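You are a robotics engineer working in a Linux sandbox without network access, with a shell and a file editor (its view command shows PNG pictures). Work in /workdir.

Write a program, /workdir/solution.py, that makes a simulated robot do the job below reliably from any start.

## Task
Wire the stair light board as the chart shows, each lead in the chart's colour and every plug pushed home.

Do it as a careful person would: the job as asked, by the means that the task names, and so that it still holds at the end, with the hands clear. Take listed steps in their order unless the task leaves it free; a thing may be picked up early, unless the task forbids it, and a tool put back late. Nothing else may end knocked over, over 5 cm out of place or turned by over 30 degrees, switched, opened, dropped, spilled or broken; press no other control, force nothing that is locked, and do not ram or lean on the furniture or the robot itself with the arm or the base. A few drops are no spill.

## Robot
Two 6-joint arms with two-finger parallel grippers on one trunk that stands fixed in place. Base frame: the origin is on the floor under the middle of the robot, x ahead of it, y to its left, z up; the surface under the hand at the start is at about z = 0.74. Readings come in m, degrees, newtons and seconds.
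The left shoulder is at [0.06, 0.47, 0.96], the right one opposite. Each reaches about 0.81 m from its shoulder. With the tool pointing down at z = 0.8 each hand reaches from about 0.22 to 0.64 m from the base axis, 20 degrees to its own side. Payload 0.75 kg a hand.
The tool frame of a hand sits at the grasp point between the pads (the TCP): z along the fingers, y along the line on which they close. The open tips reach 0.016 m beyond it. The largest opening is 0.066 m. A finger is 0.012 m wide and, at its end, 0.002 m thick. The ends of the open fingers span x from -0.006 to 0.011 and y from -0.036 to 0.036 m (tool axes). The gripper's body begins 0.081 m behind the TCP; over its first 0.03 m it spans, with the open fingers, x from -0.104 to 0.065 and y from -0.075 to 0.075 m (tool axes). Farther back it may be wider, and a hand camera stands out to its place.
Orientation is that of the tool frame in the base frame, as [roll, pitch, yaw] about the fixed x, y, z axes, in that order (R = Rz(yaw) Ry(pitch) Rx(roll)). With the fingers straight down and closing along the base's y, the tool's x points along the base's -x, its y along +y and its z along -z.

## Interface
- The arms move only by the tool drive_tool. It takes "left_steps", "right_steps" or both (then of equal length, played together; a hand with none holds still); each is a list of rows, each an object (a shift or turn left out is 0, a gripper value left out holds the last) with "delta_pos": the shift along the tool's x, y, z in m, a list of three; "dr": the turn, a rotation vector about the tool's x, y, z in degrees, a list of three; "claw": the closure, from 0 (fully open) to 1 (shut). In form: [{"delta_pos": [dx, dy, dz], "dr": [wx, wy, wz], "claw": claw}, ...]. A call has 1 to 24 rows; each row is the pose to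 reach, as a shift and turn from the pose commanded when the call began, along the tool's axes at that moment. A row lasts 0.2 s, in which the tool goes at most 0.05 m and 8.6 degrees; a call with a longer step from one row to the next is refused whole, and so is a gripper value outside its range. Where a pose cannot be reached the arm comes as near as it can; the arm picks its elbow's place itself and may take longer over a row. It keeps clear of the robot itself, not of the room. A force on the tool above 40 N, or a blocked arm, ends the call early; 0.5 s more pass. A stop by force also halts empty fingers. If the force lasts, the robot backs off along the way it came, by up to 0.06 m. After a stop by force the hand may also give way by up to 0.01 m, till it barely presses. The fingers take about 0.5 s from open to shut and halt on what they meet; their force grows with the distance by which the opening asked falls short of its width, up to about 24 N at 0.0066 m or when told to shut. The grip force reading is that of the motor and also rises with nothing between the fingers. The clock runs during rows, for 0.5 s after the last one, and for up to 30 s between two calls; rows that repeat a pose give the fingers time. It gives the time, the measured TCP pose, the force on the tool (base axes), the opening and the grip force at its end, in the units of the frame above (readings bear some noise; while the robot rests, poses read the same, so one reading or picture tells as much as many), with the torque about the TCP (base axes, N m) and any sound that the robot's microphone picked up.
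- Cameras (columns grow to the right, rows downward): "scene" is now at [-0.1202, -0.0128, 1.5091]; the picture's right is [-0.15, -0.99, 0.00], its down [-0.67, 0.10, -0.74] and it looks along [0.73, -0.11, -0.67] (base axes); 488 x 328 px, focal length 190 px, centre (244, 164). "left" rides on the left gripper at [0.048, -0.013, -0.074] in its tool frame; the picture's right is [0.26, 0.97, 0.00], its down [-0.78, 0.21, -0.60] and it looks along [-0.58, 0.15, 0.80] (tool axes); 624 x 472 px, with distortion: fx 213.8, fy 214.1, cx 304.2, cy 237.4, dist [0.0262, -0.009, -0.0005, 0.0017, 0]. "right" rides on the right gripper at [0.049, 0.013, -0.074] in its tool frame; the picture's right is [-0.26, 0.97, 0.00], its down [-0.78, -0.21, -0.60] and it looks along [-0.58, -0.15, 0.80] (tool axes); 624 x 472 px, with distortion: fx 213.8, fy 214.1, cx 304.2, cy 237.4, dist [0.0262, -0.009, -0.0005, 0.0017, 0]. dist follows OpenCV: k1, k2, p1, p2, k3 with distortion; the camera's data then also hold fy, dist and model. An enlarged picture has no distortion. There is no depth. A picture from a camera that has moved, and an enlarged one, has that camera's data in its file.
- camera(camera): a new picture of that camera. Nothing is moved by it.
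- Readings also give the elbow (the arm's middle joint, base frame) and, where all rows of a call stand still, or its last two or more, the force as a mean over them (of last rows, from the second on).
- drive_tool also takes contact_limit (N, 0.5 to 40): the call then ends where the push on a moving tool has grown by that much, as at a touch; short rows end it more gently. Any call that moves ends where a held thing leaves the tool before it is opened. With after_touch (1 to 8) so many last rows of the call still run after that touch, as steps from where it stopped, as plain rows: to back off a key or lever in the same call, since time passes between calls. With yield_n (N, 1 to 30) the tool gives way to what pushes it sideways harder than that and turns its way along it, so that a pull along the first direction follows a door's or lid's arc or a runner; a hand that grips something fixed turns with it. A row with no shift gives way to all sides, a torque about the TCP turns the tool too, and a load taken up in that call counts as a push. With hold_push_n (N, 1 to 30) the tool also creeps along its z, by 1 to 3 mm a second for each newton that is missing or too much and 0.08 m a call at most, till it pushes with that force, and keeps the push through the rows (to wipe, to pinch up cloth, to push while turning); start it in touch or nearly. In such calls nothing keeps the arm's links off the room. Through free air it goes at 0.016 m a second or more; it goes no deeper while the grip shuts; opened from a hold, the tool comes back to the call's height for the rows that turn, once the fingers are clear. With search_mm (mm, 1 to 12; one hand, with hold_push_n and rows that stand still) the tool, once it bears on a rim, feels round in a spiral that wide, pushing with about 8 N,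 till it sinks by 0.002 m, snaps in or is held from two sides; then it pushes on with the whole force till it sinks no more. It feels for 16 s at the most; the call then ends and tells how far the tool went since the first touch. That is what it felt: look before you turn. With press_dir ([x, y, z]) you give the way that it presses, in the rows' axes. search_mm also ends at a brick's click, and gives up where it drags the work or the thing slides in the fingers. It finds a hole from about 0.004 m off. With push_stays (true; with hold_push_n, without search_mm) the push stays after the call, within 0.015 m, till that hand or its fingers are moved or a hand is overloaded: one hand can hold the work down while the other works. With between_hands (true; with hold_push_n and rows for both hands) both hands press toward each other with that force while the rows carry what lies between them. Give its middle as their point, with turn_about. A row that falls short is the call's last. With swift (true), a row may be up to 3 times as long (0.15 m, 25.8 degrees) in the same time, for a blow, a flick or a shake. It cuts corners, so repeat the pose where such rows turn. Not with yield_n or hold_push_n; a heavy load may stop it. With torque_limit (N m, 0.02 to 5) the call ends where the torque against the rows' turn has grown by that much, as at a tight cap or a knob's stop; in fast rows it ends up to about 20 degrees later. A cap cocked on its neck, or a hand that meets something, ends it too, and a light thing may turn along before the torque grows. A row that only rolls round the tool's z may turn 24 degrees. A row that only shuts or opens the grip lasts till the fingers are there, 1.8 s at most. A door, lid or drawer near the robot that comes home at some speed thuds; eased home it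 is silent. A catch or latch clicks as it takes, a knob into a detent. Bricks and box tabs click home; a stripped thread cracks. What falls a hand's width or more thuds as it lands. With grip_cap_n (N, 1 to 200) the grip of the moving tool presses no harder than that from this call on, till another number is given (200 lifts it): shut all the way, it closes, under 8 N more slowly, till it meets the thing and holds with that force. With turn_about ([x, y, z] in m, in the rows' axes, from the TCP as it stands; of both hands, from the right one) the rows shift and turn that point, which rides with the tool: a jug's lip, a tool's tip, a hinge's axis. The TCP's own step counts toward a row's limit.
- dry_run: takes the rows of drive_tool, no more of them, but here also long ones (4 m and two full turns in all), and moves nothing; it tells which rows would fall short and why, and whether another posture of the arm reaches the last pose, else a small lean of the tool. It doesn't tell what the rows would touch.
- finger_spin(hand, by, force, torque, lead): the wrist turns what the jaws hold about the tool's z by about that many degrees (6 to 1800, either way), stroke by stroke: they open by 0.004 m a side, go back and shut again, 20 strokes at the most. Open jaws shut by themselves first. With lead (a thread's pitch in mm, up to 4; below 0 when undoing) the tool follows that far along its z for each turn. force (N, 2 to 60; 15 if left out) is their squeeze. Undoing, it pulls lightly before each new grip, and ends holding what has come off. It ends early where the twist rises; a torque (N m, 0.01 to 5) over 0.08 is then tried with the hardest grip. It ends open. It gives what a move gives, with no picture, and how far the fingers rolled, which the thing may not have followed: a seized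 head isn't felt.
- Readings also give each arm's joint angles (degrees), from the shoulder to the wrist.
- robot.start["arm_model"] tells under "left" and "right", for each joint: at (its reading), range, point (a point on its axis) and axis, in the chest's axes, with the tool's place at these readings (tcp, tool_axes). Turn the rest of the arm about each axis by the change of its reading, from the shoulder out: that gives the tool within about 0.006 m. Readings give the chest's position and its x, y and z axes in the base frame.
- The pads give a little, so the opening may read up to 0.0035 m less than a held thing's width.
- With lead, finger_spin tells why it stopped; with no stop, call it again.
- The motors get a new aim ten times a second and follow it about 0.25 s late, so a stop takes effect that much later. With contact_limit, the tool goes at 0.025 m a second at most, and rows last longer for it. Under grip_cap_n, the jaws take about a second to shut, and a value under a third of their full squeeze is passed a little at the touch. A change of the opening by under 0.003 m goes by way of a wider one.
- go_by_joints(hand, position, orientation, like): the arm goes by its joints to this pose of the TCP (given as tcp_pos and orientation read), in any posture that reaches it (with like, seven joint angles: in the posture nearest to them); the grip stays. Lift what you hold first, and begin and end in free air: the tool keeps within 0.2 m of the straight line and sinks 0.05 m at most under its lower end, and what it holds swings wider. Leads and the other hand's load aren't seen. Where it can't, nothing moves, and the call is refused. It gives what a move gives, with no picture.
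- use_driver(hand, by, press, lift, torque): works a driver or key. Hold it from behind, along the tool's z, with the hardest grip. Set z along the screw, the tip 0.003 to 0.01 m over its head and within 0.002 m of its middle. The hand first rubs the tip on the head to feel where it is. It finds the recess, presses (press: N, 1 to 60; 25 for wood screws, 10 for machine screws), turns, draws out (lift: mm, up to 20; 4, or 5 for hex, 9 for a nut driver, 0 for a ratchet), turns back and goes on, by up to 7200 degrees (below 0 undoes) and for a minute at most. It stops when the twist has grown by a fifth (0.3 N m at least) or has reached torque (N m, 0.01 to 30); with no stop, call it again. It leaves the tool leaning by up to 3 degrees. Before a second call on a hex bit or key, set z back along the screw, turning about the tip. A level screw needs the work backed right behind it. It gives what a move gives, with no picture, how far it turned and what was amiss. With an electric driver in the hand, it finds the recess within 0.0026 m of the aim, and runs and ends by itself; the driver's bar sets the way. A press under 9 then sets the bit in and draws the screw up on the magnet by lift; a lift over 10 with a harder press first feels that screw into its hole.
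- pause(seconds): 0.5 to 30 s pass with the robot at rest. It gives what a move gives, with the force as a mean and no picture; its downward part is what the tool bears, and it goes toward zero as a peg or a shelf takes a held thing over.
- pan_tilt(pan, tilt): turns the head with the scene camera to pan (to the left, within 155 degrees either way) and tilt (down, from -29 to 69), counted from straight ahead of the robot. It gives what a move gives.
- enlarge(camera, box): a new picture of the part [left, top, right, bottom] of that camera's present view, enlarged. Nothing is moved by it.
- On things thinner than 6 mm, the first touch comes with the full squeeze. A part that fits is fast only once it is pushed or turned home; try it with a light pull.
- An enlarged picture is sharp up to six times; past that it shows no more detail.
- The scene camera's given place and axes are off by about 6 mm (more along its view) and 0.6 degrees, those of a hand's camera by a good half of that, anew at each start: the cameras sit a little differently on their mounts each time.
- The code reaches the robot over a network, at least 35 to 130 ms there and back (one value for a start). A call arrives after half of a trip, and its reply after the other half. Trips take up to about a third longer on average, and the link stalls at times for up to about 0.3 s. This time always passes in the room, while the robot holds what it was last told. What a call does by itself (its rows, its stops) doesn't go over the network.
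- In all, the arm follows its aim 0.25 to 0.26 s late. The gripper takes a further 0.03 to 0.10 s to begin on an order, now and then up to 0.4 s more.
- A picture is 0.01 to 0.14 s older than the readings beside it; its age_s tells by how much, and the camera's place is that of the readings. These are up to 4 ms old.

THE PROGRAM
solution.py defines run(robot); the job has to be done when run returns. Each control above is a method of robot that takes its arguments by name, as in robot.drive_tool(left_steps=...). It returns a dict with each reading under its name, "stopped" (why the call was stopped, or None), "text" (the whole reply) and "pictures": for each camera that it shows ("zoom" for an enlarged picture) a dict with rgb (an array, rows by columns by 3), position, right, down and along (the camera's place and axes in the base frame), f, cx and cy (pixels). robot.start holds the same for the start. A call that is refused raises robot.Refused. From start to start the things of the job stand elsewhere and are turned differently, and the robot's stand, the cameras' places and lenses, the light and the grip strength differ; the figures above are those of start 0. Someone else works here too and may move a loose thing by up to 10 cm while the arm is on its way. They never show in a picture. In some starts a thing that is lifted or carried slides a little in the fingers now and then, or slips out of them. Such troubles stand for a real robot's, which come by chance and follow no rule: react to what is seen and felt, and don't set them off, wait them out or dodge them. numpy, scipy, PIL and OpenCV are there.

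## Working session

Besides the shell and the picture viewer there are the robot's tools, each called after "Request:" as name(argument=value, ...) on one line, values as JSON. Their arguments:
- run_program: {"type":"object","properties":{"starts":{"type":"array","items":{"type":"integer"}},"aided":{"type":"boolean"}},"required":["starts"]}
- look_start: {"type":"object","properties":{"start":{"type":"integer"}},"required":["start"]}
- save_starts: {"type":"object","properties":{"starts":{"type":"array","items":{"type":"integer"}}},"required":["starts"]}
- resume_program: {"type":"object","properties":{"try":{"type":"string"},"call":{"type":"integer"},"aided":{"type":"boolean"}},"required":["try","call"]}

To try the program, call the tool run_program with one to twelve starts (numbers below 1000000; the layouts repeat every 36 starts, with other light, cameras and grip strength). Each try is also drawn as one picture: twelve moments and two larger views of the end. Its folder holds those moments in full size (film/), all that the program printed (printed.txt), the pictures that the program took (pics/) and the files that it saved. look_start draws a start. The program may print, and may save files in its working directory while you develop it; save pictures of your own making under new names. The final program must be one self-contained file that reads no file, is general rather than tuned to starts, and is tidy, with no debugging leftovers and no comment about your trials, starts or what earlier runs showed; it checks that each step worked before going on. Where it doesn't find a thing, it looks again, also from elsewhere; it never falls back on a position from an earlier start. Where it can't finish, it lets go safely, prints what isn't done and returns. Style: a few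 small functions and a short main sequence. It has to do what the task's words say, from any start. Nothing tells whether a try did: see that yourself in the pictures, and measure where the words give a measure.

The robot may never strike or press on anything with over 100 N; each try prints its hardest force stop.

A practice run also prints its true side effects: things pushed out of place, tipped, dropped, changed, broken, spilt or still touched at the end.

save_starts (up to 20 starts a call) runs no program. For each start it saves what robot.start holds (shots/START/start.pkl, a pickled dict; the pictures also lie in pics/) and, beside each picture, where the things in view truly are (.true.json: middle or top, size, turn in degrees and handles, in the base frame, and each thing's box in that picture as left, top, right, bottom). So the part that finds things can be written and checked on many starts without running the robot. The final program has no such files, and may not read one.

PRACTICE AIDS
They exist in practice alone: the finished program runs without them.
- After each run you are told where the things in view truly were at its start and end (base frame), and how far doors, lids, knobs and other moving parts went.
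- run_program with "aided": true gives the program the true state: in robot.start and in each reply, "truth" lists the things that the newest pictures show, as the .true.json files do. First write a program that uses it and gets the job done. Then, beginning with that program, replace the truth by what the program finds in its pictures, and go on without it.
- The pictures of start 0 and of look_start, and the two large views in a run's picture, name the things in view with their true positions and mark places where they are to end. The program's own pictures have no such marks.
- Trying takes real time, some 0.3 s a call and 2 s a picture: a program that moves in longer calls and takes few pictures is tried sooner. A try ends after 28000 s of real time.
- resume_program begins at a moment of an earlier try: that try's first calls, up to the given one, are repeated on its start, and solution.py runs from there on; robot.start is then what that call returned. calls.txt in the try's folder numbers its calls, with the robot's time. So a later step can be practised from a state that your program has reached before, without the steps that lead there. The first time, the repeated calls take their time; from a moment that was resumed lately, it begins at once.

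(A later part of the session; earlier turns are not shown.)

View /workdir/v/sheet0.png

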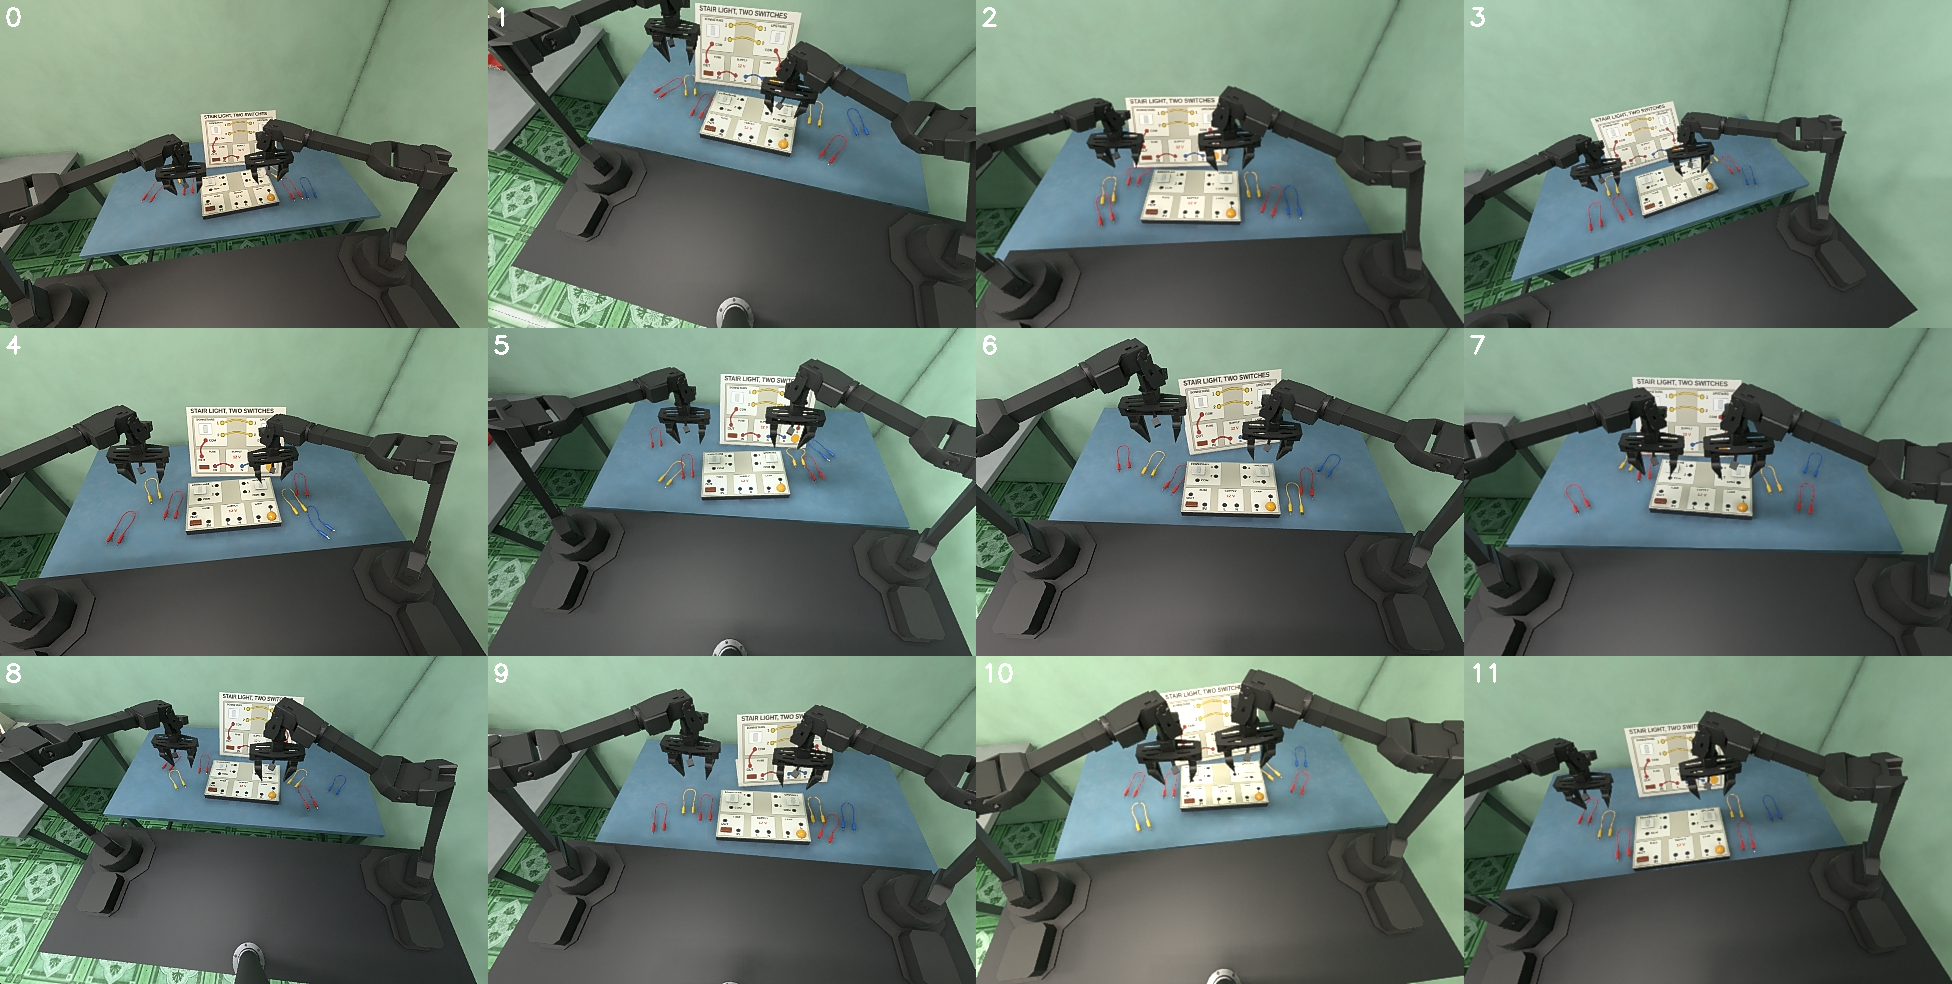

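```bash
cd /workdir; cat > solution.py <<'E'
import numpy as np, pickle, cv2
from scipy.spatial.transform import Rotation as Rot
def run(robot):
    s=robot.start
    print([k for k in s], [a for a in dir(robot) if not a.startswith('_')])
    r=robot.go_by_joints(hand='left',position=[0.36,0.45,1.0],orientation=[180,0,180]); print(r['text']); print(list(r))
    r=robot.go_by_joints(hand='right',position=[0.36,-0.45,1.0],orientation=[180,0,180]); print(r['text'])
    r=robot.pan_tilt(pan=0,tilt=48); print(r['text'], list(r.get('pictures',{})))
    r=robot.camera(camera='scene'); print(r['text'], list(r['pictures']))
    p=r['pictures']['scene']
    def proj(X):
        d=np.array(X)-p['position']; return np.array([d@p['right'],d@p['down']])/(d@p['along'])*p['f']+[p['cx'],p['cy']]
    for X,w in [([0.5,-0.07,0.77],50),([0.7,-0.07,0.88],50),([0.57,0.25,0.74],45),([0.5,-0.37,0.74],45)]:
        u=proj(X); r=robot.enlarge(camera='scene',box=[int(u[0]-w),int(u[1]-w*0.75),int(u[0]+w),int(u[1]+w*.75)])
        print(r['text'],{c:{a:(b if a!='rgb' else b.shape) for a,b in q.items()} for c,q in r['pictures'].items()})
    r=robot.drive_tool(left_steps=[{'delta_pos':[-0.04*k/2,-0.04*k,0.02*k/2],'dr':[0,0,0]} for k in range(1,7)]); print(r['text'],list(r.get('pictures',{})))
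    r=robot.camera(camera='left'); print(r['text'])
    r=robot.enlarge(camera='left',box=[220,180,420,330]); print(r['text'],{c:{a:(b if a!='rgb' else b.shape) for a,b in q.items()} for c,q in r['pictures'].items()})
    r=robot.dry_run(left_steps=[{'delta_pos':[0,0,0.1],'dr':[0,80,0]},{'delta_pos':[0,0,0.1],'dr':[0,-80,0]}]); print(r['text'],list(r))
    print(r.get('truth'))
    r=robot.go_by_joints(hand='left',position=[0.52,0.16,0.80],orientation=[180,0,180]); print(r['text']); 
    r=robot.camera(camera='left'); print(r['text']); print(r.get('truth'))
    r=robot.enlarge(camera='left',box=[220,150,420,300])
    r=robot.go_by_joints(hand='left',position=[0.45,0.0,0.86],orientation=[180,0,180]); print(r['text']); 
    r=robot.camera(camera='left'); print(r['text'])
    r=robot.enlarge(camera='left',box=[200,130,440,310])
    r=robot.drive_tool(left_steps=[{'claw':1}]); print(r['text'])
    r=robot.camera(camera='left'); print(r['text'])
E
```

```text
(no output)
```

Request:
run_program(starts=[0], aided=true)

```text
start 0: the program crashed; ended at 9 s after 16 calls; force stops 0; side effects: none; picture: runs/004_start0/film.png
truly, at the start (base frame, m): red lead middle [0.623, 0.182, 0.743]; red plug middle [0.541, 0.198, 0.746], turned -87.0 degrees; red plug middle [0.543, 0.156, 0.746], turned -87.0 degrees; red lead middle [0.519, -0.346, 0.743]; red plug middle [0.435, -0.339, 0.746], turned -80.0 degrees; red plug middle [0.442, -0.381, 0.746], turned -80.0 degrees; yellow lead middle [0.695, 0.272, 0.743]; yellow plug middle [0.612, 0.268, 0.746], turned -72.0 degrees; yellow plug middle [0.624, 0.228, 0.746], turned -72.0 degrees; yellow lead middle [0.651, -0.272, 0.743]; yellow plug middle [0.574, -0.303, 0.746], turned -53.0 degrees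; yellow plug middle [0.599, -0.337, 0.746], turned -53.0 degrees; red lead middle [0.604, 0.344, 0.743]; blue plug middle [0.431, -0.414, 0.746], turned -93.0 degrees; blue plug middle [0.429, -0.456, 0.746], turned -93.0 degrees; wiring board middle [0.501, -0.07, 0.767], turned -86.0 degrees
truly, at the end (base frame, m): red lead middle [0.623, 0.182, 0.743]; red plug middle [0.541, 0.198, 0.746], turned -87.0 degrees; red plug middle [0.543, 0.156, 0.746], turned -87.0 degrees; red lead middle [0.519, -0.346, 0.743]; red plug middle [0.435, -0.339, 0.746], turned -80.0 degrees; red plug middle [0.442, -0.381, 0.746], turned -80.0 degrees; yellow lead middle [0.695, 0.272, 0.743]; yellow plug middle [0.612, 0.268, 0.746], turned -72.0 degrees; yellow plug middle [0.624, 0.228, 0.746], turned -72.0 degrees; yellow plug middle [0.599, -0.337, 0.746], turned -53.0 degrees; red lead middle [0.604, 0.344, 0.743]; red plug middle [0.534, 0.39, 0.746], turned -109.0 degrees; red plug middle [0.52, 0.351, 0.746], turned -109.0 degrees; blue lead middle [0.511, -0.44, 0.743]; blue plug middle [0.431, -0.414, 0.746], turned -93.0 degrees; blue plug middle [0.429, -0.456, 0.746], turned -93.0 degrees
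466, -0.376, 0.746]], 'top_z': 0.746}, {'name': 'red plug', 'centre': [0.435, -0.339, 0.746], 'size': [0.012, 0.012, 0.053], 'yaw': -80.0, 'tilt': 90, 'foot_top_z': [0.74, 0.752]}, {'name': 'red plug', 'centre': [0.442, -0.381, 0.746], 'size': [0.012, 0.012, 0.053], 'yaw': -80.0, 'tilt': 90, 'foot_top_z': [0.74, 0.752]}, {'name': 'yellow lead', 'centre': [0.695, 0.272, 0.743], 'corners': [[0.738, 0.266, 0.742], [0.729, 0.299, 0.742], [0.635, 0.276, 0.746], [0.648, 0.236, 0.746]], 'top_z': 0.746}, {'name': 'yellow plug', 'centre': [0.612, 0.268, 0.746], 'size': [0.012, 0.012, 0.053], 'yaw': -72.0, 'tilt': 90, 'foot_top_z': [0.74, 0.752]}, {'name': 'yellow plug', 'centre': [0.624, 0.228, 0.746], 'size': [0.012, 0.012, 0.053], 'yaw': -72.0, 'tilt': 90, 'foot_top_z': [0.74, 0.752]}, {'name': 'yellow lead', 'centre': [0.651, -0.272, 0.743], 'corners': [[0.694, -0.265, 0.742], [0.674, -0.236, 0.742], [0.593, -0.289, 0.746], [0.618, -0.322, 0.746]], 'top_z': 0.746}, {'name': 'yellow plug', 'centre': [0.574, -0.303, 0.746], 'size': [0.012, 0.012, 0.053], 'yaw': -53.0, 'tilt': 90, 'foot_top_z': [0.74, 0.752]}, {'name': 'yellow plug', 'centre': [0.599, -0.337, 0.746], 'size': [0.012, 0.012, 0.053], 'yaw': -53.0, 'tilt': 90, 'foot_top_z': [0.74, 0.752]}, {'name': 'red lead', 'centre': [0.604, 0.344, 0.743], 'corners': [[0.649, 0.346, 0.742], [0.557, 0.382, 0.746], [0.543, 0.343, 0.746], [0.637, 0.314, 0.742]], 'top_z': 0.746}, {'name': 'red plug', 'centre': [0.534, 0.39, 0.746], 'size': [0.012, 0.012, 0.053], 'yaw': -109.0, 'tilt': 90, 'foot_top_z': [0.74, 0.752]}, {'name': 'red plug', 'centre': [0.52, 0.351, 0.746], 'size': [0.012, 0.012, 0.053], 'yaw': -109.0, 'tilt': 90, 'foot_top_z': [0.74, 0.752]}, {'name': 'blue plug', 'centre': [0.431, -0.414, 0.746], 'size': [0.012, 0.012,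 0.053], 'yaw': -93.0, 'tilt': 90, 'foot_top_z': [0.74, 0.752]}]
Traceback (most recent call last):
  File "solution.py", line 24, in run
    r=robot.go_by_joints(hand='left',position=[0.45,0.0,0.86],orientation=[180,0,180]); print(r['text']);
Refused: it found no way there; nothing moved
```

```bash
cd /workdir; ls -R runs/004_start0; cut -c1-600 runs/004_start0/printed.txt | head -230; cat runs/004_start0/calls.txt
```

```text
runs/004_start0:
calls.txt
film
film.png
pics
printed.txt
solution.py

runs/004_start0/film:
00_0s.png
01_0s.png
02_0s.png
03_5s.png
04_5s.png
05_5s.png
06_5s.png
07_5s.png
08_5s.png
09_9s.png
10_9s.png
11_9s.png

runs/004_start0/pics:
000_left.json
000_left.png
000_right.json
000_right.png
000_scene.json
000_scene.png
004_scene.json
004_scene.png
005_zoom.json
005_zoom.png
006_zoom.json
006_zoom.png
007_zoom.json
007_zoom.png
008_zoom.json
008_zoom.png
010_left.json
010_left.png
011_zoom.json
011_zoom.png
014_left.json
014_left.png
015_zoom.json
015_zoom.png
['stopped', 'text', 'time_s', 'left_tcp_pos', 'left_orientation', 'left_force', 'left_wrist_torque', 'left_width', 'left_gripper_force', 'left_joint angles', 'left_elbow', 'right_tcp_pos', 'right_orientation', 'right_force', 'right_wrist_torque', 'right_width', 'right_gripper_force', 'right_joint angles', 'right_elbow', 'chest position', 'chest axes', 'head pan, tilt', 'truth', 'pictures', 'arm_model'] ['Refused', 'start']
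time_s: 1.8
left_tcp_pos: [0.3596, 0.4495, 0.9939]
left_orientation: [-179.9, -1.2, 180.0]
left_force: [8.1, -1.1, 1.8]
left_wrist_torque: [0.0, 0.23, 0.02]
left_width: 0.0663
left_gripper_force: 0.0
left_joint angles: [3.8, -8.7, 0.0, 112.6, 0.2, 77.4, 3.7]
left_elbow: [0.0731, 0.4683, 1.266]
right_tcp_pos: [0.3155, -0.1579, 1.0314]
right_orientation: [-179.5, -0.6, -179.8]
right_force: [-1.3, -2.0, -0.7]
right_wrist_torque: [-0.03, -0.1, -0.03]
right_width: 0.0659
right_gripper_force: 0.1
right_joint angles: [50.6, 9.2, 0.0, 83.8, 0.2, 87.9, 50.3]
right_elbow: [0.1293, -0.389, 1.2456]
chest position: [0.0, -0.0001, 0.9601]
chest axes: [[1.0, 0.0001, 0.0], [-0.0001, 1.0, 0.0], [0.0, 0.0, 1.0]]
head pan, tilt: [-8.3, 42.3]
['stopped', 'text', 'time_s', 'left_tcp_pos', 'left_orientation', 'left_force', 'left_wrist_torque', 'left_width', 'left_gripper_force', 'left_joint angles', 'left_elbow', 'right_tcp_pos', 'right_orientation', 'right_force', 'right_wrist_torque', 'right_width', 'right_gripper_force', 'right_joint angles', 'right_elbow', 'chest position', 'chest axes', 'head pan, tilt', 'truth', 'pictures']
time_s: 3.5
left_tcp_pos: [0.3592, 0.4495, 0.9939]
left_orientation: [-179.9, -1.2, 180.0]
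left_force: [6.7, -1.3, 0.9]
left_wrist_torque: [-0.04, 0.21, 0.05]
left_width: 0.0663
left_gripper_force: 0.1
left_joint angles: [3.8, -8.8, 0.0, 112.7, 0.2, 77.4, 3.7]
left_elbow: [0.0731, 0.4683, 1.266]
right_tcp_pos: [0.3603, -0.449, 0.9945]
right_orientation: [-180.0, -1.1, 180.0]
right_force: [8.0, 0.6, 1.0]
right_wrist_torque: [0.04, 0.18, -0.02]
right_width: 0.0659
right_gripper_force: 0.2
right_joint angles: [3.9, -8.7, 0.0, 112.4, 0.1, 77.4, 3.9]
right_elbow: [0.0764, -0.4671, 1.2676]
chest position: [0.0, -0.0001, 0.9601]
chest axes: [[1.0, -0.0001, 0.0], [0.0001, 1.0, 0.0], [0.0, 0.0, 1.0]]
head pan, tilt: [-8.3, 42.3]
time_s: 4.6
left_tcp_pos: [0.3591, 0.4496, 0.9939]
left_orientation: [-179.9, -1.2, 180.0]
left_force: [6.7, -1.2, 0.9]
left_wrist_torque: [-0.03, 0.2, 0.0]
left_width: 0.0663
left_gripper_force: 0.2
left_joint angles: [3.8, -8.8, 0.0, 112.7, 0.2, 77.4, 3.7]
left_elbow: [0.0731, 0.4683, 1.266]
right_tcp_pos: [0.3601, -0.4491, 0.9943]
right_orientation: [-180.0, -1.1, 180.0]
right_force: [8.1, 1.1, 1.8]
right_wrist_torque: [0.01, 0.23, -0.05]
right_width: 0.0659
right_gripper_force: 0.0
right_joint angles: [3.9, -8.7, 0.0, 112.5, 0.1, 77.4, 3.9]
right_elbow: [0.0764, -0.4671, 1.2676]
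chest position: [0.0, -0.0001, 0.9601]
chest axes: [[1.0, 0.0, 0.0], [0.0, 1.0, 0.0], [0.0, 0.0, 1.0]]
head pan, tilt: [-0.1, 47.9] []
taken ['scene']
4.37 times; it has an f, cx and cy of its own {'zoom': {'position': array([-1.2420e-01, -2.0000e-04,  1.5006e+00]), 'right': array([-0.0017, -1.    ,  0.    ]), 'down': array([-0.7424,  0.0013, -0.67  ]), 'along': array([ 0.67  , -0.0012, -0.7424]), 'f': 832.7, 'cx': 187.1, 'cy': 144.3, 'age_s': 0.096, 'rgb': (328, 488, 3)}}
4.37 times; it has an f, cx and cy of its own {'zoom': {'position': array([-1.2420e-01, -2.0000e-04,  1.5006e+00]), 'right': array([-0.0017, -1.    ,  0.    ]), 'down': array([-0.7424,  0.0013, -0.67  ]), 'along': array([ 0.67  , -0.0012, -0.7424]), 'f': 832.7, 'cx': 191.5, 'cy': 328.0, 'age_s': 0.096, 'rgb': (328, 488, 3)}}
4.90 times; it has an f, cx and cy of its own {'zoom': {'position': array([-1.2420e-01, -2.0000e-04,  1.5006e+00]), 'right': array([-0.0017, -1.    ,  0.    ]), 'down': array([-0.7424,  0.0013, -0.67  ]), 'along': array([ 0.67  , -0.0012, -0.7424]), 'f': 932.1, 'cx': 474.1, 'cy': 171.3, 'age_s': 0.086, 'rgb': (328, 488, 3)}}
4.90 times; it has an f, cx and cy of its own {'zoom': {'position': array([-1.2420e-01, -2.0000e-04,  1.5006e+00]), 'right': array([-0.0017, -1.    ,  0.    ]), 'down': array([-0.7424,  0.0013, -0.67  ]), 'along': array([ 0.67  , -0.0012, -0.7424]), 'f': 932.1, 'cx': -103.6, 'cy': 122.4, 'age_s': 0.109, 'rgb': (328, 488, 3)}}
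time_s: 6.9
left_tcp_pos: [0.4748, 0.2123, 0.9315]
left_orientation: [179.6, -0.8, 179.7]
left_force: [-8.3, 4.9, -1.4]
left_wrist_torque: [-0.13, -0.16, 0.02]
left_width: 0.0663
left_gripper_force: 0.0
left_joint angles: [31.8, 29.1, 0.0, 72.8, 0.1, 79.0, 31.4]
left_elbow: [0.2275, 0.3666, 1.1926]
right_tcp_pos: [0.3598, -0.4492, 0.9942]
right_orientation: [-180.0, -1.1, 180.0]
right_force: [6.1, 0.1, 1.3]
right_wrist_torque: [0.02, 0.24, -0.04]
right_width: 0.0659
right_gripper_force: 0.0
right_joint angles: [3.9, -8.8, 0.0, 112.6, 0.1, 77.3, 3.9]
right_elbow: [0.0764, -0.4671, 1.2676]
left joints allow a turn about the tool's z of: [200.0, -140.0]
chest position: [0.0, -0.0001, 0.9601]
chest axes: [[1.0, 0.0, 0.0], [0.0, 1.0, 0.0], [0.0, 0.0, 1.0]]
head pan, tilt: [-0.1, 47.9] []
taken
3.14 times; it has an f, cx and cy of its own {'zoom': {'position': array([0.4284, 0.1989, 1.0064]), 'right': array([-0.2513,  0.9678,  0.009 ]), 'down': array([0.7843, 0.1982, 0.5879]), 'along': array([ 0.5672,  0.1548, -0.8089]), 'f': 671.4, 'cx': 263.7, 'cy': 180.7, 'age_s': 0.088, 'rgb': (471, 624, 3)}}
left hand would fall short: row 1, 2 (row 1: joint 5 at its end (1 is at the shoulder); short by 0.055 m and 44.0 degrees; another posture of the arm reaches the last pose) ['stopped', 'text', 'left hand would fall short', 'truth', 'pictures']
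[{'name': 'red lead', 'centre': [0.623, 0.182, 0.743], 'corners': [[0.666, 0.167, 0.742], [0.668, 0.198, 0.742], [0.566, 0.2, 0.746], [0.568, 0.158, 0.746]], 'top_z': 0.746}, {'name': 'red plug', 'centre': [0.541, 0.198, 0.746], 'size': [0.012, 0.012, 0.053], 'yaw': -87.0, 'tilt': 90, 'foot_top_z': [0.74, 0.752]}, {'name': 'red plug', 'centre': [0.543, 0.156, 0.746], 'size': [0.012, 0.012, 0.053], 'yaw': -87.0, 'tilt': 90, 'foot_top_z': [0.74, 0.752]}, {'name': 'red lead', 'centre': [0.519, -0.346, 0.743], 'corners': [[0.563, -0.356, 0.742], [0.561, -0.325, 0.742], [0.459, -0.335, 0.746], [0.4
time_s: 8.4
left_tcp_pos: [0.5141, 0.1636, 0.7923]
left_orientation: [179.3, -1.3, 179.8]
left_force: [-8.9, 6.5, 1.6]
left_wrist_torque: [0.12, 0.24, -0.01]
left_width: 0.0663
left_gripper_force: 0.0
left_joint angles: [34.0, 51.8, 0.0, 59.0, 0.1, 70.7, 33.7]
left_elbow: [0.2853, 0.3199, 1.098]
right_tcp_pos: [0.3597, -0.4492, 0.9943]
right_orientation: [-180.0, -1.1, 180.0]
right_force: [6.8, 1.6, 0.3]
right_wrist_torque: [0.08, 0.2, -0.01]
right_width: 0.0659
right_gripper_force: 0.1
right_joint angles: [3.9, -8.8, 0.0, 112.6, 0.0, 77.3, 3.9]
right_elbow: [0.0764, -0.4671, 1.2676]
chest position: [0.0, -0.0001, 0.9601]
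chest axes: [[1.0, 0.0, 0.0], [0.0, 1.0, 0.0], [0.0, 0.0, 1.0]]
head pan, tilt: [-0.1, 47.9]
taken
[{'name': 'red lead', 'centre': [0.623, 0.182, 0.743], 'corners': [[0.666, 0.167, 0.742], [0.668, 0.198, 0.742], [0.566, 0.2, 0.746], [0.568, 0.158, 0.746]], 'top_z': 0.746}, {'name': 'red plug', 'centre': [0.541, 0.198, 0.746], 'size': [0.012, 0.012, 0.053], 'yaw': -87.0, 'tilt': 90, 'foot_top_z': [0.74, 0.752]}, {'name': 'red plug', 'centre': [0.543, 0.156, 0.746], 'size': [0.012, 0.012, 0.053], 'yaw': -87.0, 'tilt': 90, 'foot_top_z': [0.74, 0.752]}, {'name': 'red lead', 'centre': [0.519, -0.346, 0.743], 'corners': [[0.563, -0.356, 0.742], [0.561, -0.325, 0.742], [0.459, -0.335, 0.746], [0.4
Traceback (most recent call last):
  File "solution.py", line 24, in run
    r=robot.go_by_joints(hand='left',position=[0.45,0.0,0.86],orientation=[180,0,180]); print(r['text']);
Refused: it found no way there; nothing moved
1 1.8 s go_by_joints
2 3.5 s go_by_joints
3 4.6 s pan_tilt
4 4.7 s camera
5 4.8 s enlarge
6 4.9 s enlarge
7 5.0 s enlarge
8 5.1 s enlarge
9 6.9 s drive_tool
10 7.0 s camera
11 7.1 s enlarge
12 7.2 s dry_run
13 8.4 s go_by_joints
14 8.5 s camera
15 8.6 s enlarge
```

```bash
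cd /workdir; cat > mont.py <<'E'
import sys,cv2,numpy as np
def mont(files,out,cols=2,scale=1.0):
    ims=[]
    for f in files:
        im=cv2.imread(f) if isinstance(f,str) else f
        im=cv2.resize(im,None,fx=scale,fy=scale,interpolation=cv2.INTER_CUBIC if scale>1 else cv2.INTER_AREA)
        if isinstance(f,str): cv2.putText(im,f.split('/')[-1][:-4],(4,14),0,0.5,(255,0,255),1)
        ims.append(im)
    h=max(i.shape[0] for i in ims); w=max(i.shape[1] for i in ims)
    rows=(len(ims)+cols-1)//cols
    S=np.zeros((rows*h,cols*w,3),np.uint8)
    for k,i in enumerate(ims): S[k//cols*h:k//cols*h+i.shape[0],k%cols*w:k%cols*w+i.shape[1]]=i
    cv2.imwrite(out,S)
if __name__=='__main__':
    mont(sys.argv[4:],sys.argv[1],int(sys.argv[2]),float(sys.argv[3]))
E
P=runs/004_start0/pics; python3 mont.py v/a.png 2 1.6 $P/00[5-8]_zoom.png;  python3 mont.py v/b.png 2 1.2 $P/01[0-5]*.png
```

```text
(no output)
```

View /workdir/v/a.png

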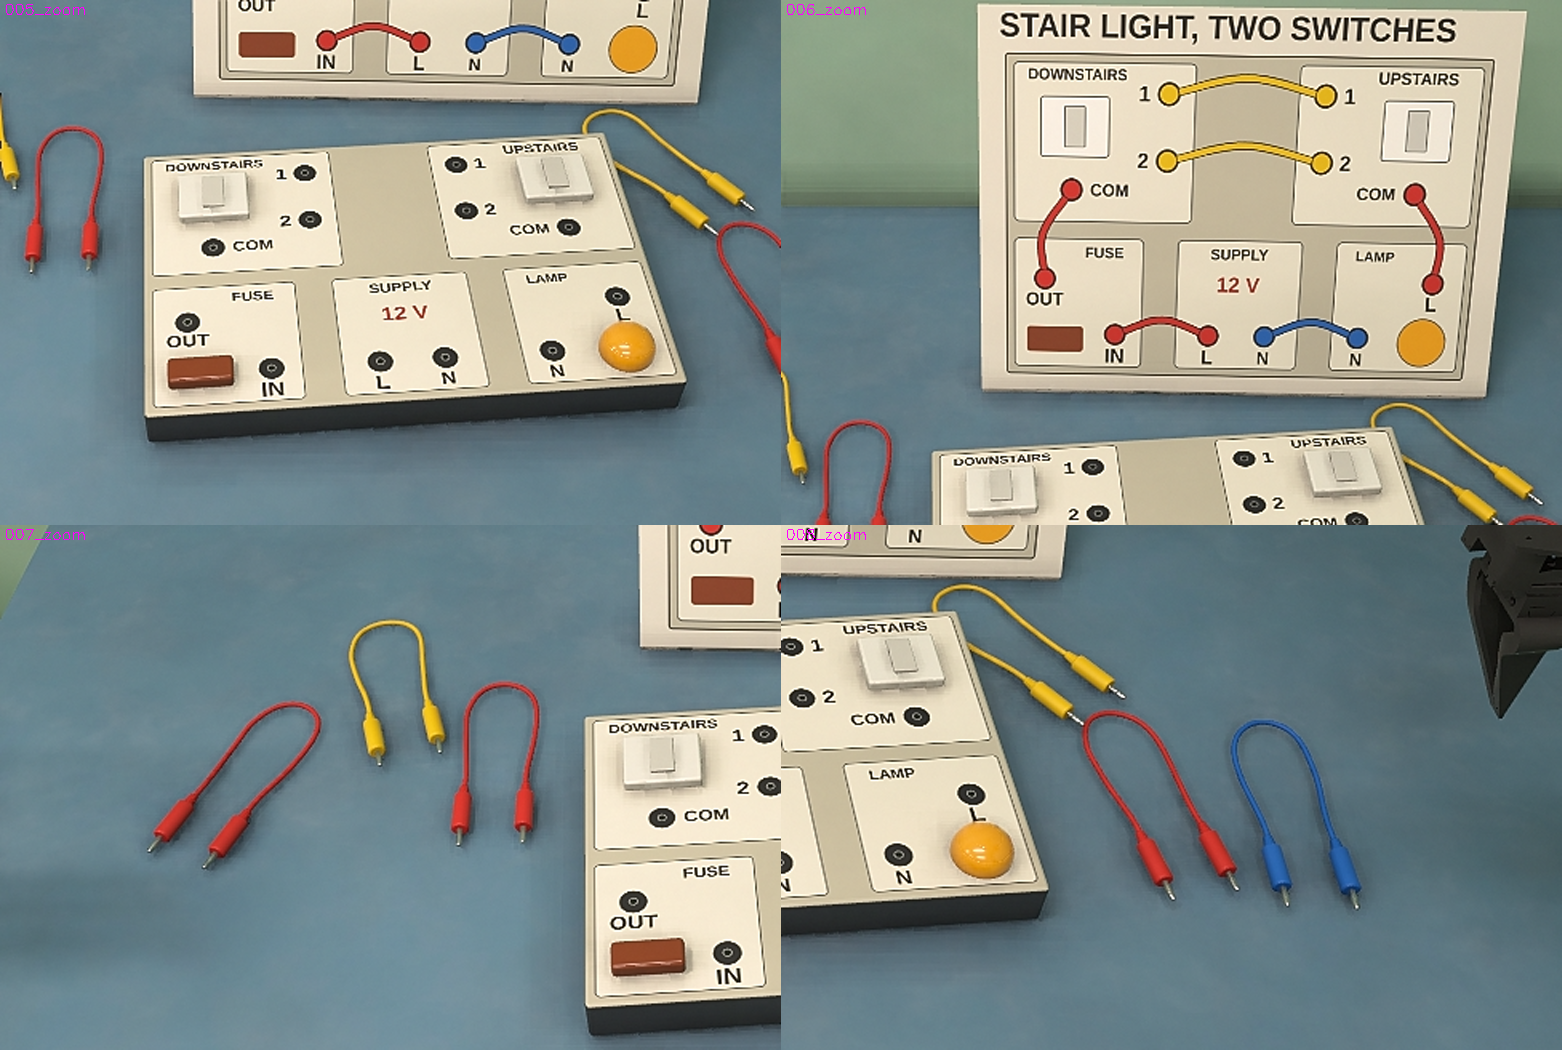

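View /workdir/v/b.png

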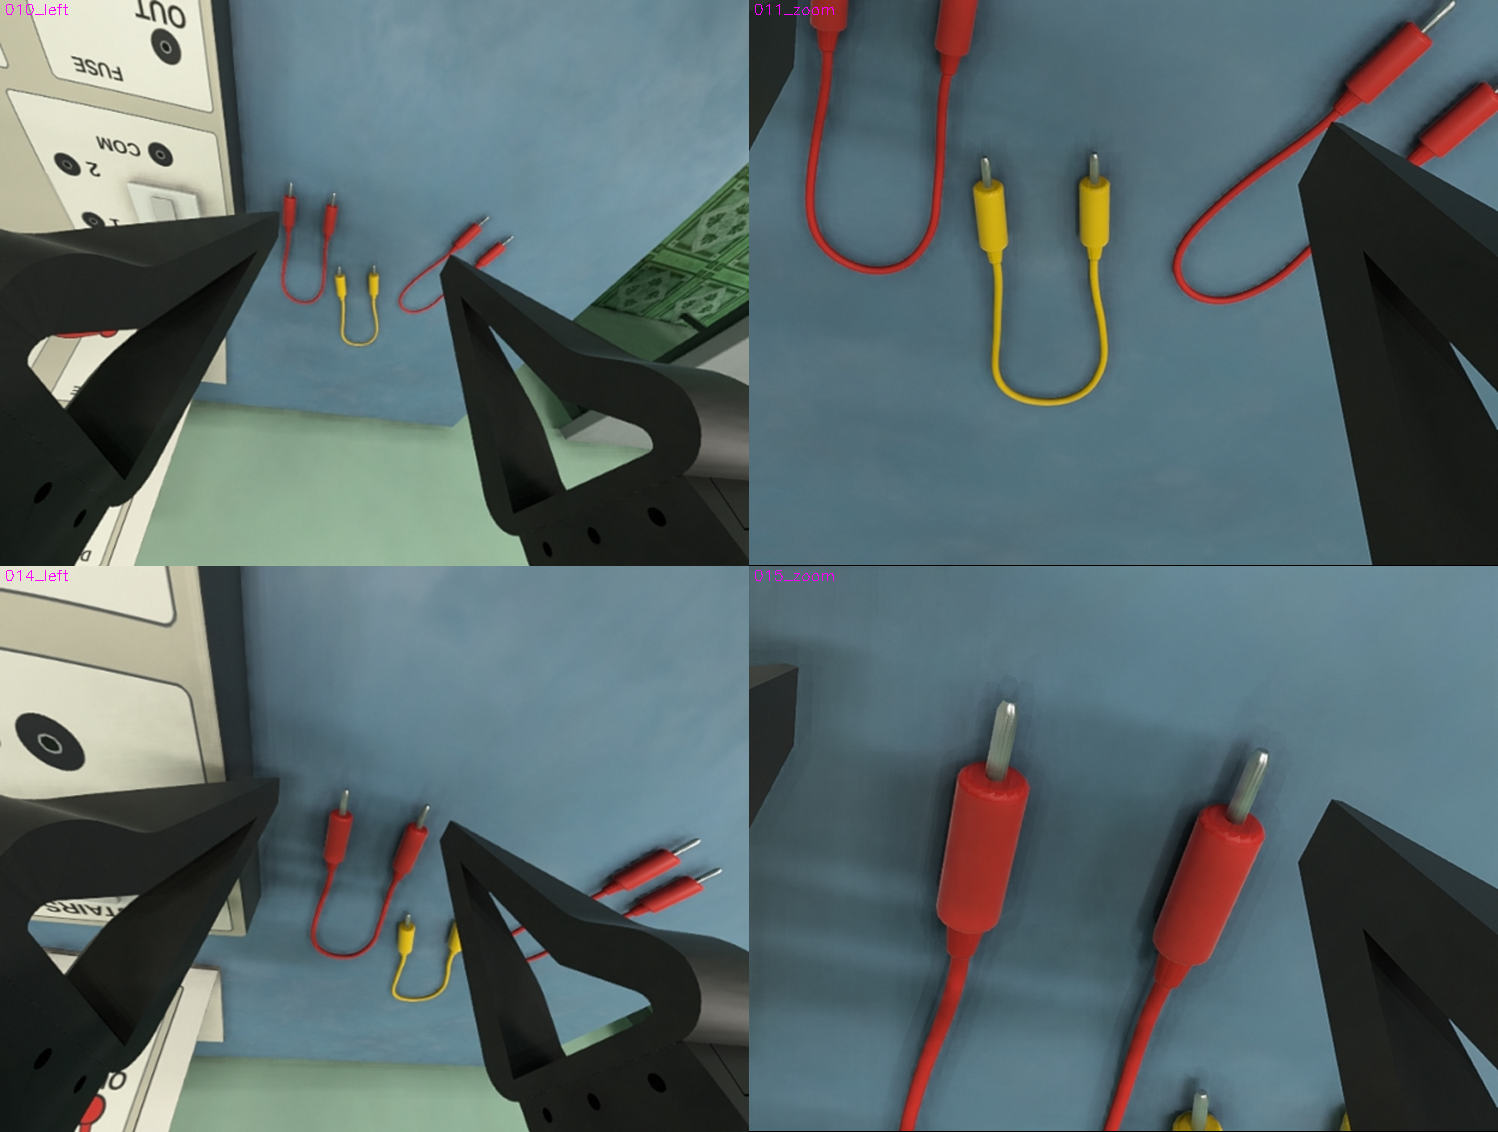

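```bash
cd /workdir; mkdir -p src; cat > src/xlib.py <<'E'
import numpy as np, pickle, cv2, time
from scipy.spatial.transform import Rotation as Rot
def unit(v): v=np.asarray(v,float); return v/np.linalg.norm(v)
def toolR(z,x):
    z=unit(z); x=unit(np.asarray(x,float)-np.dot(x,z)*z); return np.c_[x,np.cross(z,x),z]
class X:
    def __init__(s,robot): s.r=robot; s.st=dict(robot.start); s.log=[]; s.n=0
    def call(s,name,**k):
        r=getattr(s.r,name)(**k); s.n+=1
        s.st.update({a:b for a,b in r.items()})
        s.log.append((s.n,name,k,{a:b for a,b in r.items() if a!='pictures'}))
        if r.get('stopped'): print(s.n,'STOPPED',r['stopped'])
        return r
    def pose(s,h): return np.array(s.st[h+'_tcp_pos']),Rot.from_euler('xyz',s.st[h+'_orientation'],degrees=True).as_matrix()
    def go(s,h,p,R,like=None):
        k={} if like is None else {'like':list(map(float,like))}
        try: s.call('go_by_joints',hand=h,position=list(map(float,p)),orientation=Rot.from_matrix(R).as_euler('xyz',degrees=True).tolist(),**k)
        except s.r.Refused as e: print('refused',e); return False
        s.show(h); return True
    def show(s,h,tag=''):
        print(s.n,tag,h,s.st['time_s'],s.st[h+'_tcp_pos'],s.st[h+'_orientation'],'F',s.st[h+'_force'],'w',s.st[h+'_width'],s.st[h+'_gripper_force'],s.st[h+'_joint angles'])
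    def move(s,h,p=None,R=None,step=0.03,ang=7,**k):
        p0,R0=s.pose(h); p=p0 if p is None else np.array(p); R=R0 if R is None else R
        d=R0.T@(p-p0); w=Rot.from_matrix(R0.T@R).as_rotvec(degrees=True)
        n=min(24,max(1,int(np.ceil(max(np.linalg.norm(d)/step,np.linalg.norm(w)/ang)))))
        r=s.call('drive_tool',**{h+'_steps':[{'delta_pos':(d*i/n).tolist(),'dr':(w*i/n).tolist()} for i in range(1,n+1)]},**k)
        s.show(h); return r
    def claw(s,h,c,**k):
        r=s.call('drive_tool',**{h+'_steps':[{'claw':c}]},**k); s.show(h,'claw'); return r
    def scene_zoom(s,Xp,w):
        if not hasattr(s,'sc'): s.sc=s.call('camera',camera='scene')['pictures']['scene']
        p=s.sc; d=np.array(Xp)-p['position']; u=np.array([d@p['right'],d@p['down']])/(d@p['along'])*p['f']+[p['cx'],p['cy']]
        return s.call('enlarge',camera='scene',box=[int(u[0]-w),int(u[1]-w*0.67),int(u[0]+w),int(u[1]+w*.67)])['pictures']['zoom']
    def save(s): pickle.dump(s.log,open('log.pkl','wb'))
E
cat > src/e2.py <<'E'
def run(robot):
    x=X(robot)
    D=toolR([0,0,-1],[-1,0,0])
    x.go('right',[0.36,-0.45,1.0],D)
    x.go('left',[0.36,0.45,1.0],D)
    x.call('pan_tilt',pan=0,tilt=48)
    # the left gripper seen by the right camera
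    Rr=toolR([0,0.8,0.6],[0,0.6,-0.8])
    x.go('right',[0.36,-0.15,1.05],toolR([0,0.8,-0.6],[0,-0.6,-0.8]))
    for yaw in (0,90,-90,-45):
        R=Rot.from_euler('z',yaw,degrees=True).as_matrix()@D
        x.go('left',[0.36,0.10,0.95],R)
        x.call('camera',camera='right')
        x.scene_zoom([0.36,0.10,1.02],60)
    x.claw('left',1)
    x.go('left',[0.36,0.10,0.95],D)
    x.call('camera',camera='left')
    x.scene_zoom([0.36,0.10,1.02],60)
    x.claw('left',0.5)
    x.call('camera',camera='left')
    x.go('left',[0.36,0.05,1.05],toolR([0,-1,0],[0,0,-1]))
    x.call('camera',camera='right')
    x.scene_zoom([0.36,0.10,1.05],60)
    x.save()
E
cat src/xlib.py src/e2.py > solution.py
```

```text
(no output)
```

Request:
run_program(starts=[0])

```text
start 0: the program ran to its end; ended at 23 s after 26 calls; force stops 0; side effects: none; picture: runs/005_start0/film.png
truly, at the start (base frame, m): red lead middle [0.623, 0.182, 0.743]; red plug middle [0.541, 0.198, 0.746], turned -87.0 degrees; red plug middle [0.543, 0.156, 0.746], turned -87.0 degrees; red lead middle [0.519, -0.346, 0.743]; red plug middle [0.435, -0.339, 0.746], turned -80.0 degrees; red plug middle [0.442, -0.381, 0.746], turned -80.0 degrees; yellow lead middle [0.695, 0.272, 0.743]; yellow plug middle [0.612, 0.268, 0.746], turned -72.0 degrees; yellow plug middle [0.624, 0.228, 0.746], turned -72.0 degrees; yellow lead middle [0.651, -0.272, 0.743]; yellow plug middle [0.574, -0.303, 0.746], turned -53.0 degrees; yellow plug middle [0.599, -0.337, 0.746], turned -53.0 degrees; red lead middle [0.604, 0.344, 0.743]; blue plug middle [0.431, -0.414, 0.746], turned -93.0 degrees; blue plug middle [0.429, -0.456, 0.746], turned -93.0 degrees; wiring board middle [0.501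, -0.07, 0.767], turned -86.0 degrees
truly, at the end (base frame, m): red lead middle [0.623, 0.182, 0.743]; red plug middle [0.541, 0.198, 0.746], turned -87.0 degrees; red plug middle [0.543, 0.156, 0.746], turned -87.0 degrees; yellow lead middle [0.695, 0.272, 0.743]; yellow plug middle [0.612, 0.268, 0.746], turned -72.0 degrees; yellow plug middle [0.624, 0.228, 0.746], turned -72.0 degrees; yellow lead middle [0.651, -0.272, 0.743]; yellow plug middle [0.574, -0.303, 0.746], turned -53.0 degrees; red lead middle [0.604, 0.344, 0.743]; red plug middle [0.534, 0.39, 0.746], turned -109.0 degrees; red plug middle [0.52, 0.351, 0.746], turned -109.0 degrees; wiring board middle [0.501, -0.07, 0.767], turned -86.0 degrees
1  right 1.7 [0.3596, -0.4488, 0.9946] [-179.9, -1.1, -179.9] F [7.9, 0.7, 1.9] w 0.0659 0.1 [4.0, -8.8, 0.0, 112.5, 0.0, 77.4, 3.9]
2  left 3.4 [0.3598, 0.4486, 0.9939] [-179.9, -1.3, 179.9] F [7.0, -1.0, 2.5] w 0.0663 0.0 [4.0, -8.6, 0.0, 112.5, 0.2, 77.4, 3.8]
4  right 6.6 [0.3571, -0.1526, 1.0419] [178.4, 52.1, -91.2] F [-6.3, -4.4, -0.8] w 0.0659 0.0 [28.1, -0.8, 0.0, 109.5, 56.4, 57.4, -87.9]
5  left 8.3 [0.3569, 0.1019, 0.9429] [179.4, -0.6, 179.6] F [-6.4, 7.9, -1.8] w 0.0663 0.0 [51.1, 25.4, 0.0, 76.7, 0.1, 78.8, 50.6]
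9  left 10.5 [0.3573, 0.1011, 0.9432] [179.2, 0.7, -90.4] F [-2.9, 1.6, -0.2] w 0.0663 0.1 [51.1, 25.7, 0.0, 76.2, 0.2, 79.1, 140.6]
12  left 13.8 [0.3581, 0.1011, 0.9432] [-179.4, -0.7, 90.4] F [0.4, -0.2, 1.6] w 0.0663 0.0 [51.0, 25.7, 0.0, 76.0, 0.1, 79.2, -38.7]
15  left 15.3 [0.358, 0.1019, 0.9434] [179.9, -1.2, 134.7] F [-5.4, 7.7, -1.0] w 0.0663 0.1 [51.0, 25.8, 0.0, 75.9, 0.0, 79.5, 5.7]
18 claw left 16.7 [0.3584, 0.1008, 0.9435] [180.0, -0.9, 134.9] F [2.6, -2.9, 2.8] w 0.0 17.3 [51.0, 25.8, 0.0, 75.9, 0.1, 79.2, 5.8]
19  left 18.1 [0.358, 0.1008, 0.9434] [179.3, -0.8, 179.4] F [-1.1, 1.4, 0.7] w 0.0 17.2 [51.0, 25.8, 0.0, 75.9, 0.2, 79.3, 50.4]
22 claw left 19.2 [0.3587, 0.1013, 0.9433] [179.2, -0.6, 179.9] F [0.7, 0.8, 0.9] w 0.0328 0.2 [51.0, 25.8, 0.0, 75.9, -0.1, 79.3, 50.9]
24  left 22.5 [0.3594, 0.0477, 1.035] [-131.3, 88.2, 137.9] F [7.3, -3.4, -3.8] w 0.0328 0.1 [36.4, 16.8, 0.0, 112.7, 113.4, 62.4, -133.5]
```

```bash
cd /workdir; P=runs/005_start0/pics; python3 mont.py v/a.png 3 1 $P/0{06,10,13,16,25,20}*.png $P/*zoom.png
```

```text
[ WARN:0@0.018] global loadsave.cpp:275 findDecoder imread_('runs/005_start0/pics/006*.png'): can't open/read file: check file path/integrity
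Traceback (most recent call last):
  File "/workdir/mont.py", line 15, in <module>
    mont(sys.argv[4:],sys.argv[1],int(sys.argv[2]),float(sys.argv[3]))
    ~~~~^^^^^^^^^^^^^^^^^^^^^^^^^^^^^^^^^^^^^^^^^^^^^^^^^^^^^^^^^^^^^^
  File "/workdir/mont.py", line 6, in mont
    im=cv2.resize(im,None,fx=scale,fy=scale,interpolation=cv2.INTER_CUBIC if scale>1 else cv2.INTER_AREA)
cv2.error: OpenCV(4.12.0) /io/opencv/modules/imgproc/src/resize.cpp:4208: error: (-215:Assertion failed) !ssize.empty() in function 'resize'
```

View /workdir/v/a.png

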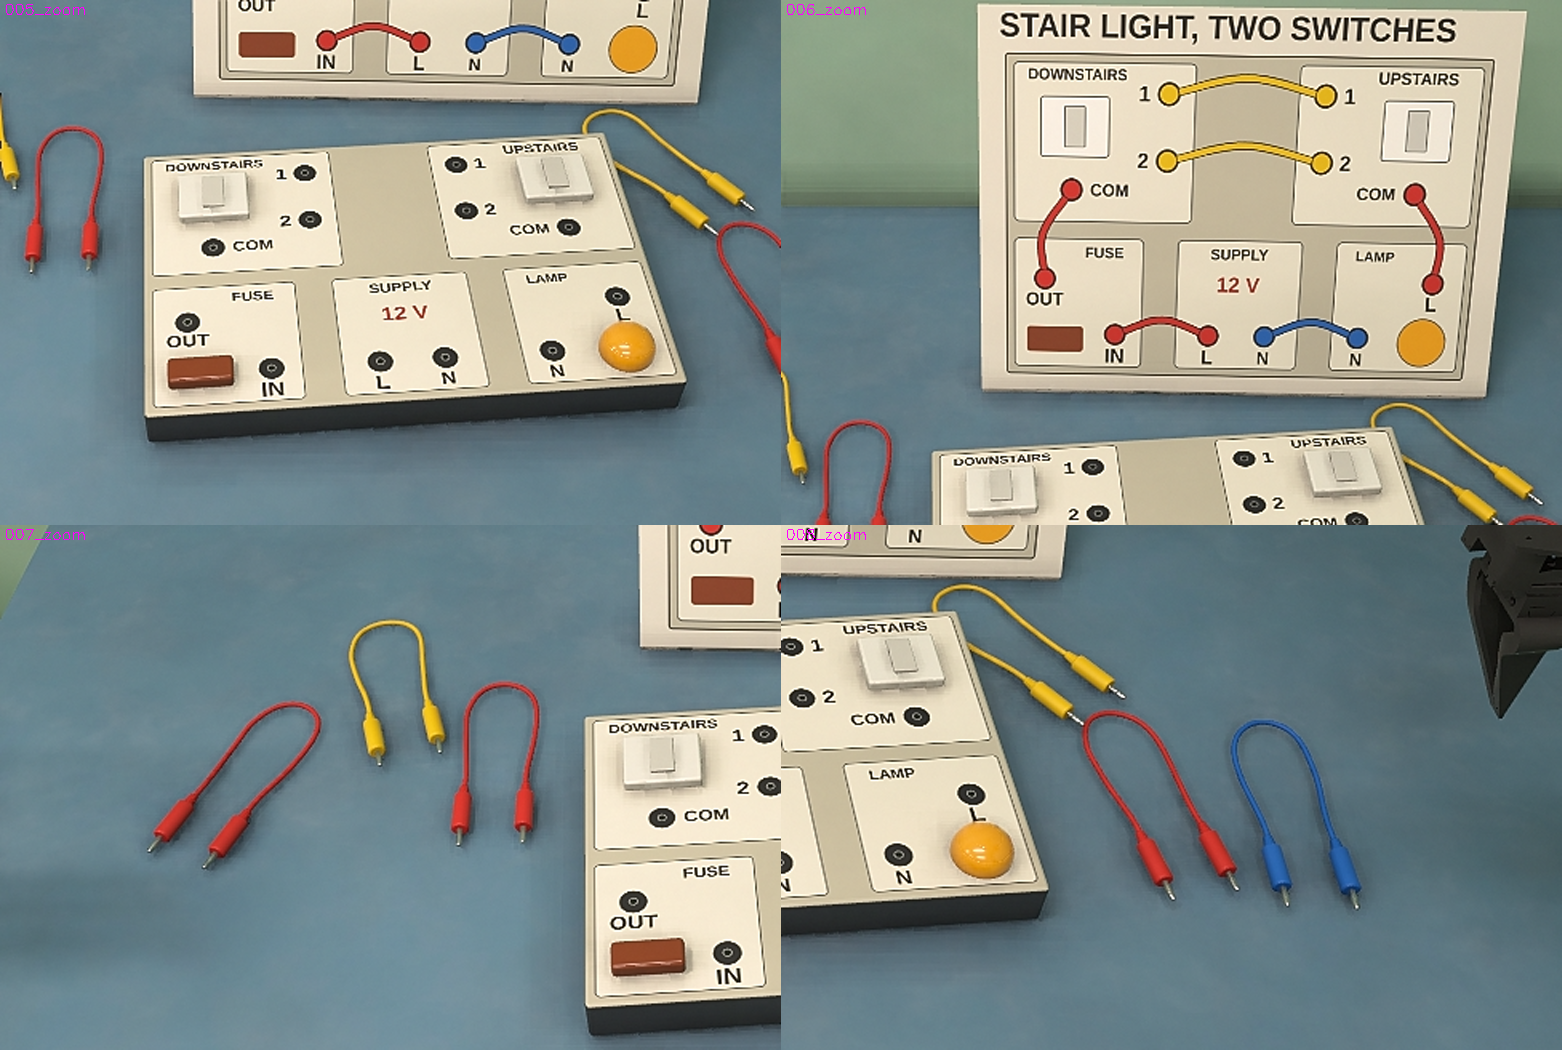

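```bash
cd /workdir; rm v/a.png; P=runs/005_start0/pics; ls $P/*.png | tr '\n' ' '; python3 mont.py v/a.png 3 1 $(ls $P/*.png | grep -v 000_ | grep -v scene | head -12)
```

```text
runs/005_start0/pics/000_left.png runs/005_start0/pics/000_right.png runs/005_start0/pics/000_scene.png runs/005_start0/pics/007_right.png runs/005_start0/pics/008_scene.png runs/005_start0/pics/009_zoom.png runs/005_start0/pics/011_right.png runs/005_start0/pics/012_zoom.png runs/005_start0/pics/015_right.png runs/005_start0/pics/016_zoom.png runs/005_start0/pics/018_right.png runs/005_start0/pics/019_zoom.png runs/005_start0/pics/022_left.png runs/005_start0/pics/023_zoom.png runs/005_start0/pics/026_left.png runs/005_start0/pics/028_right.png runs/005_start0/pics/029_zoom.png 
```

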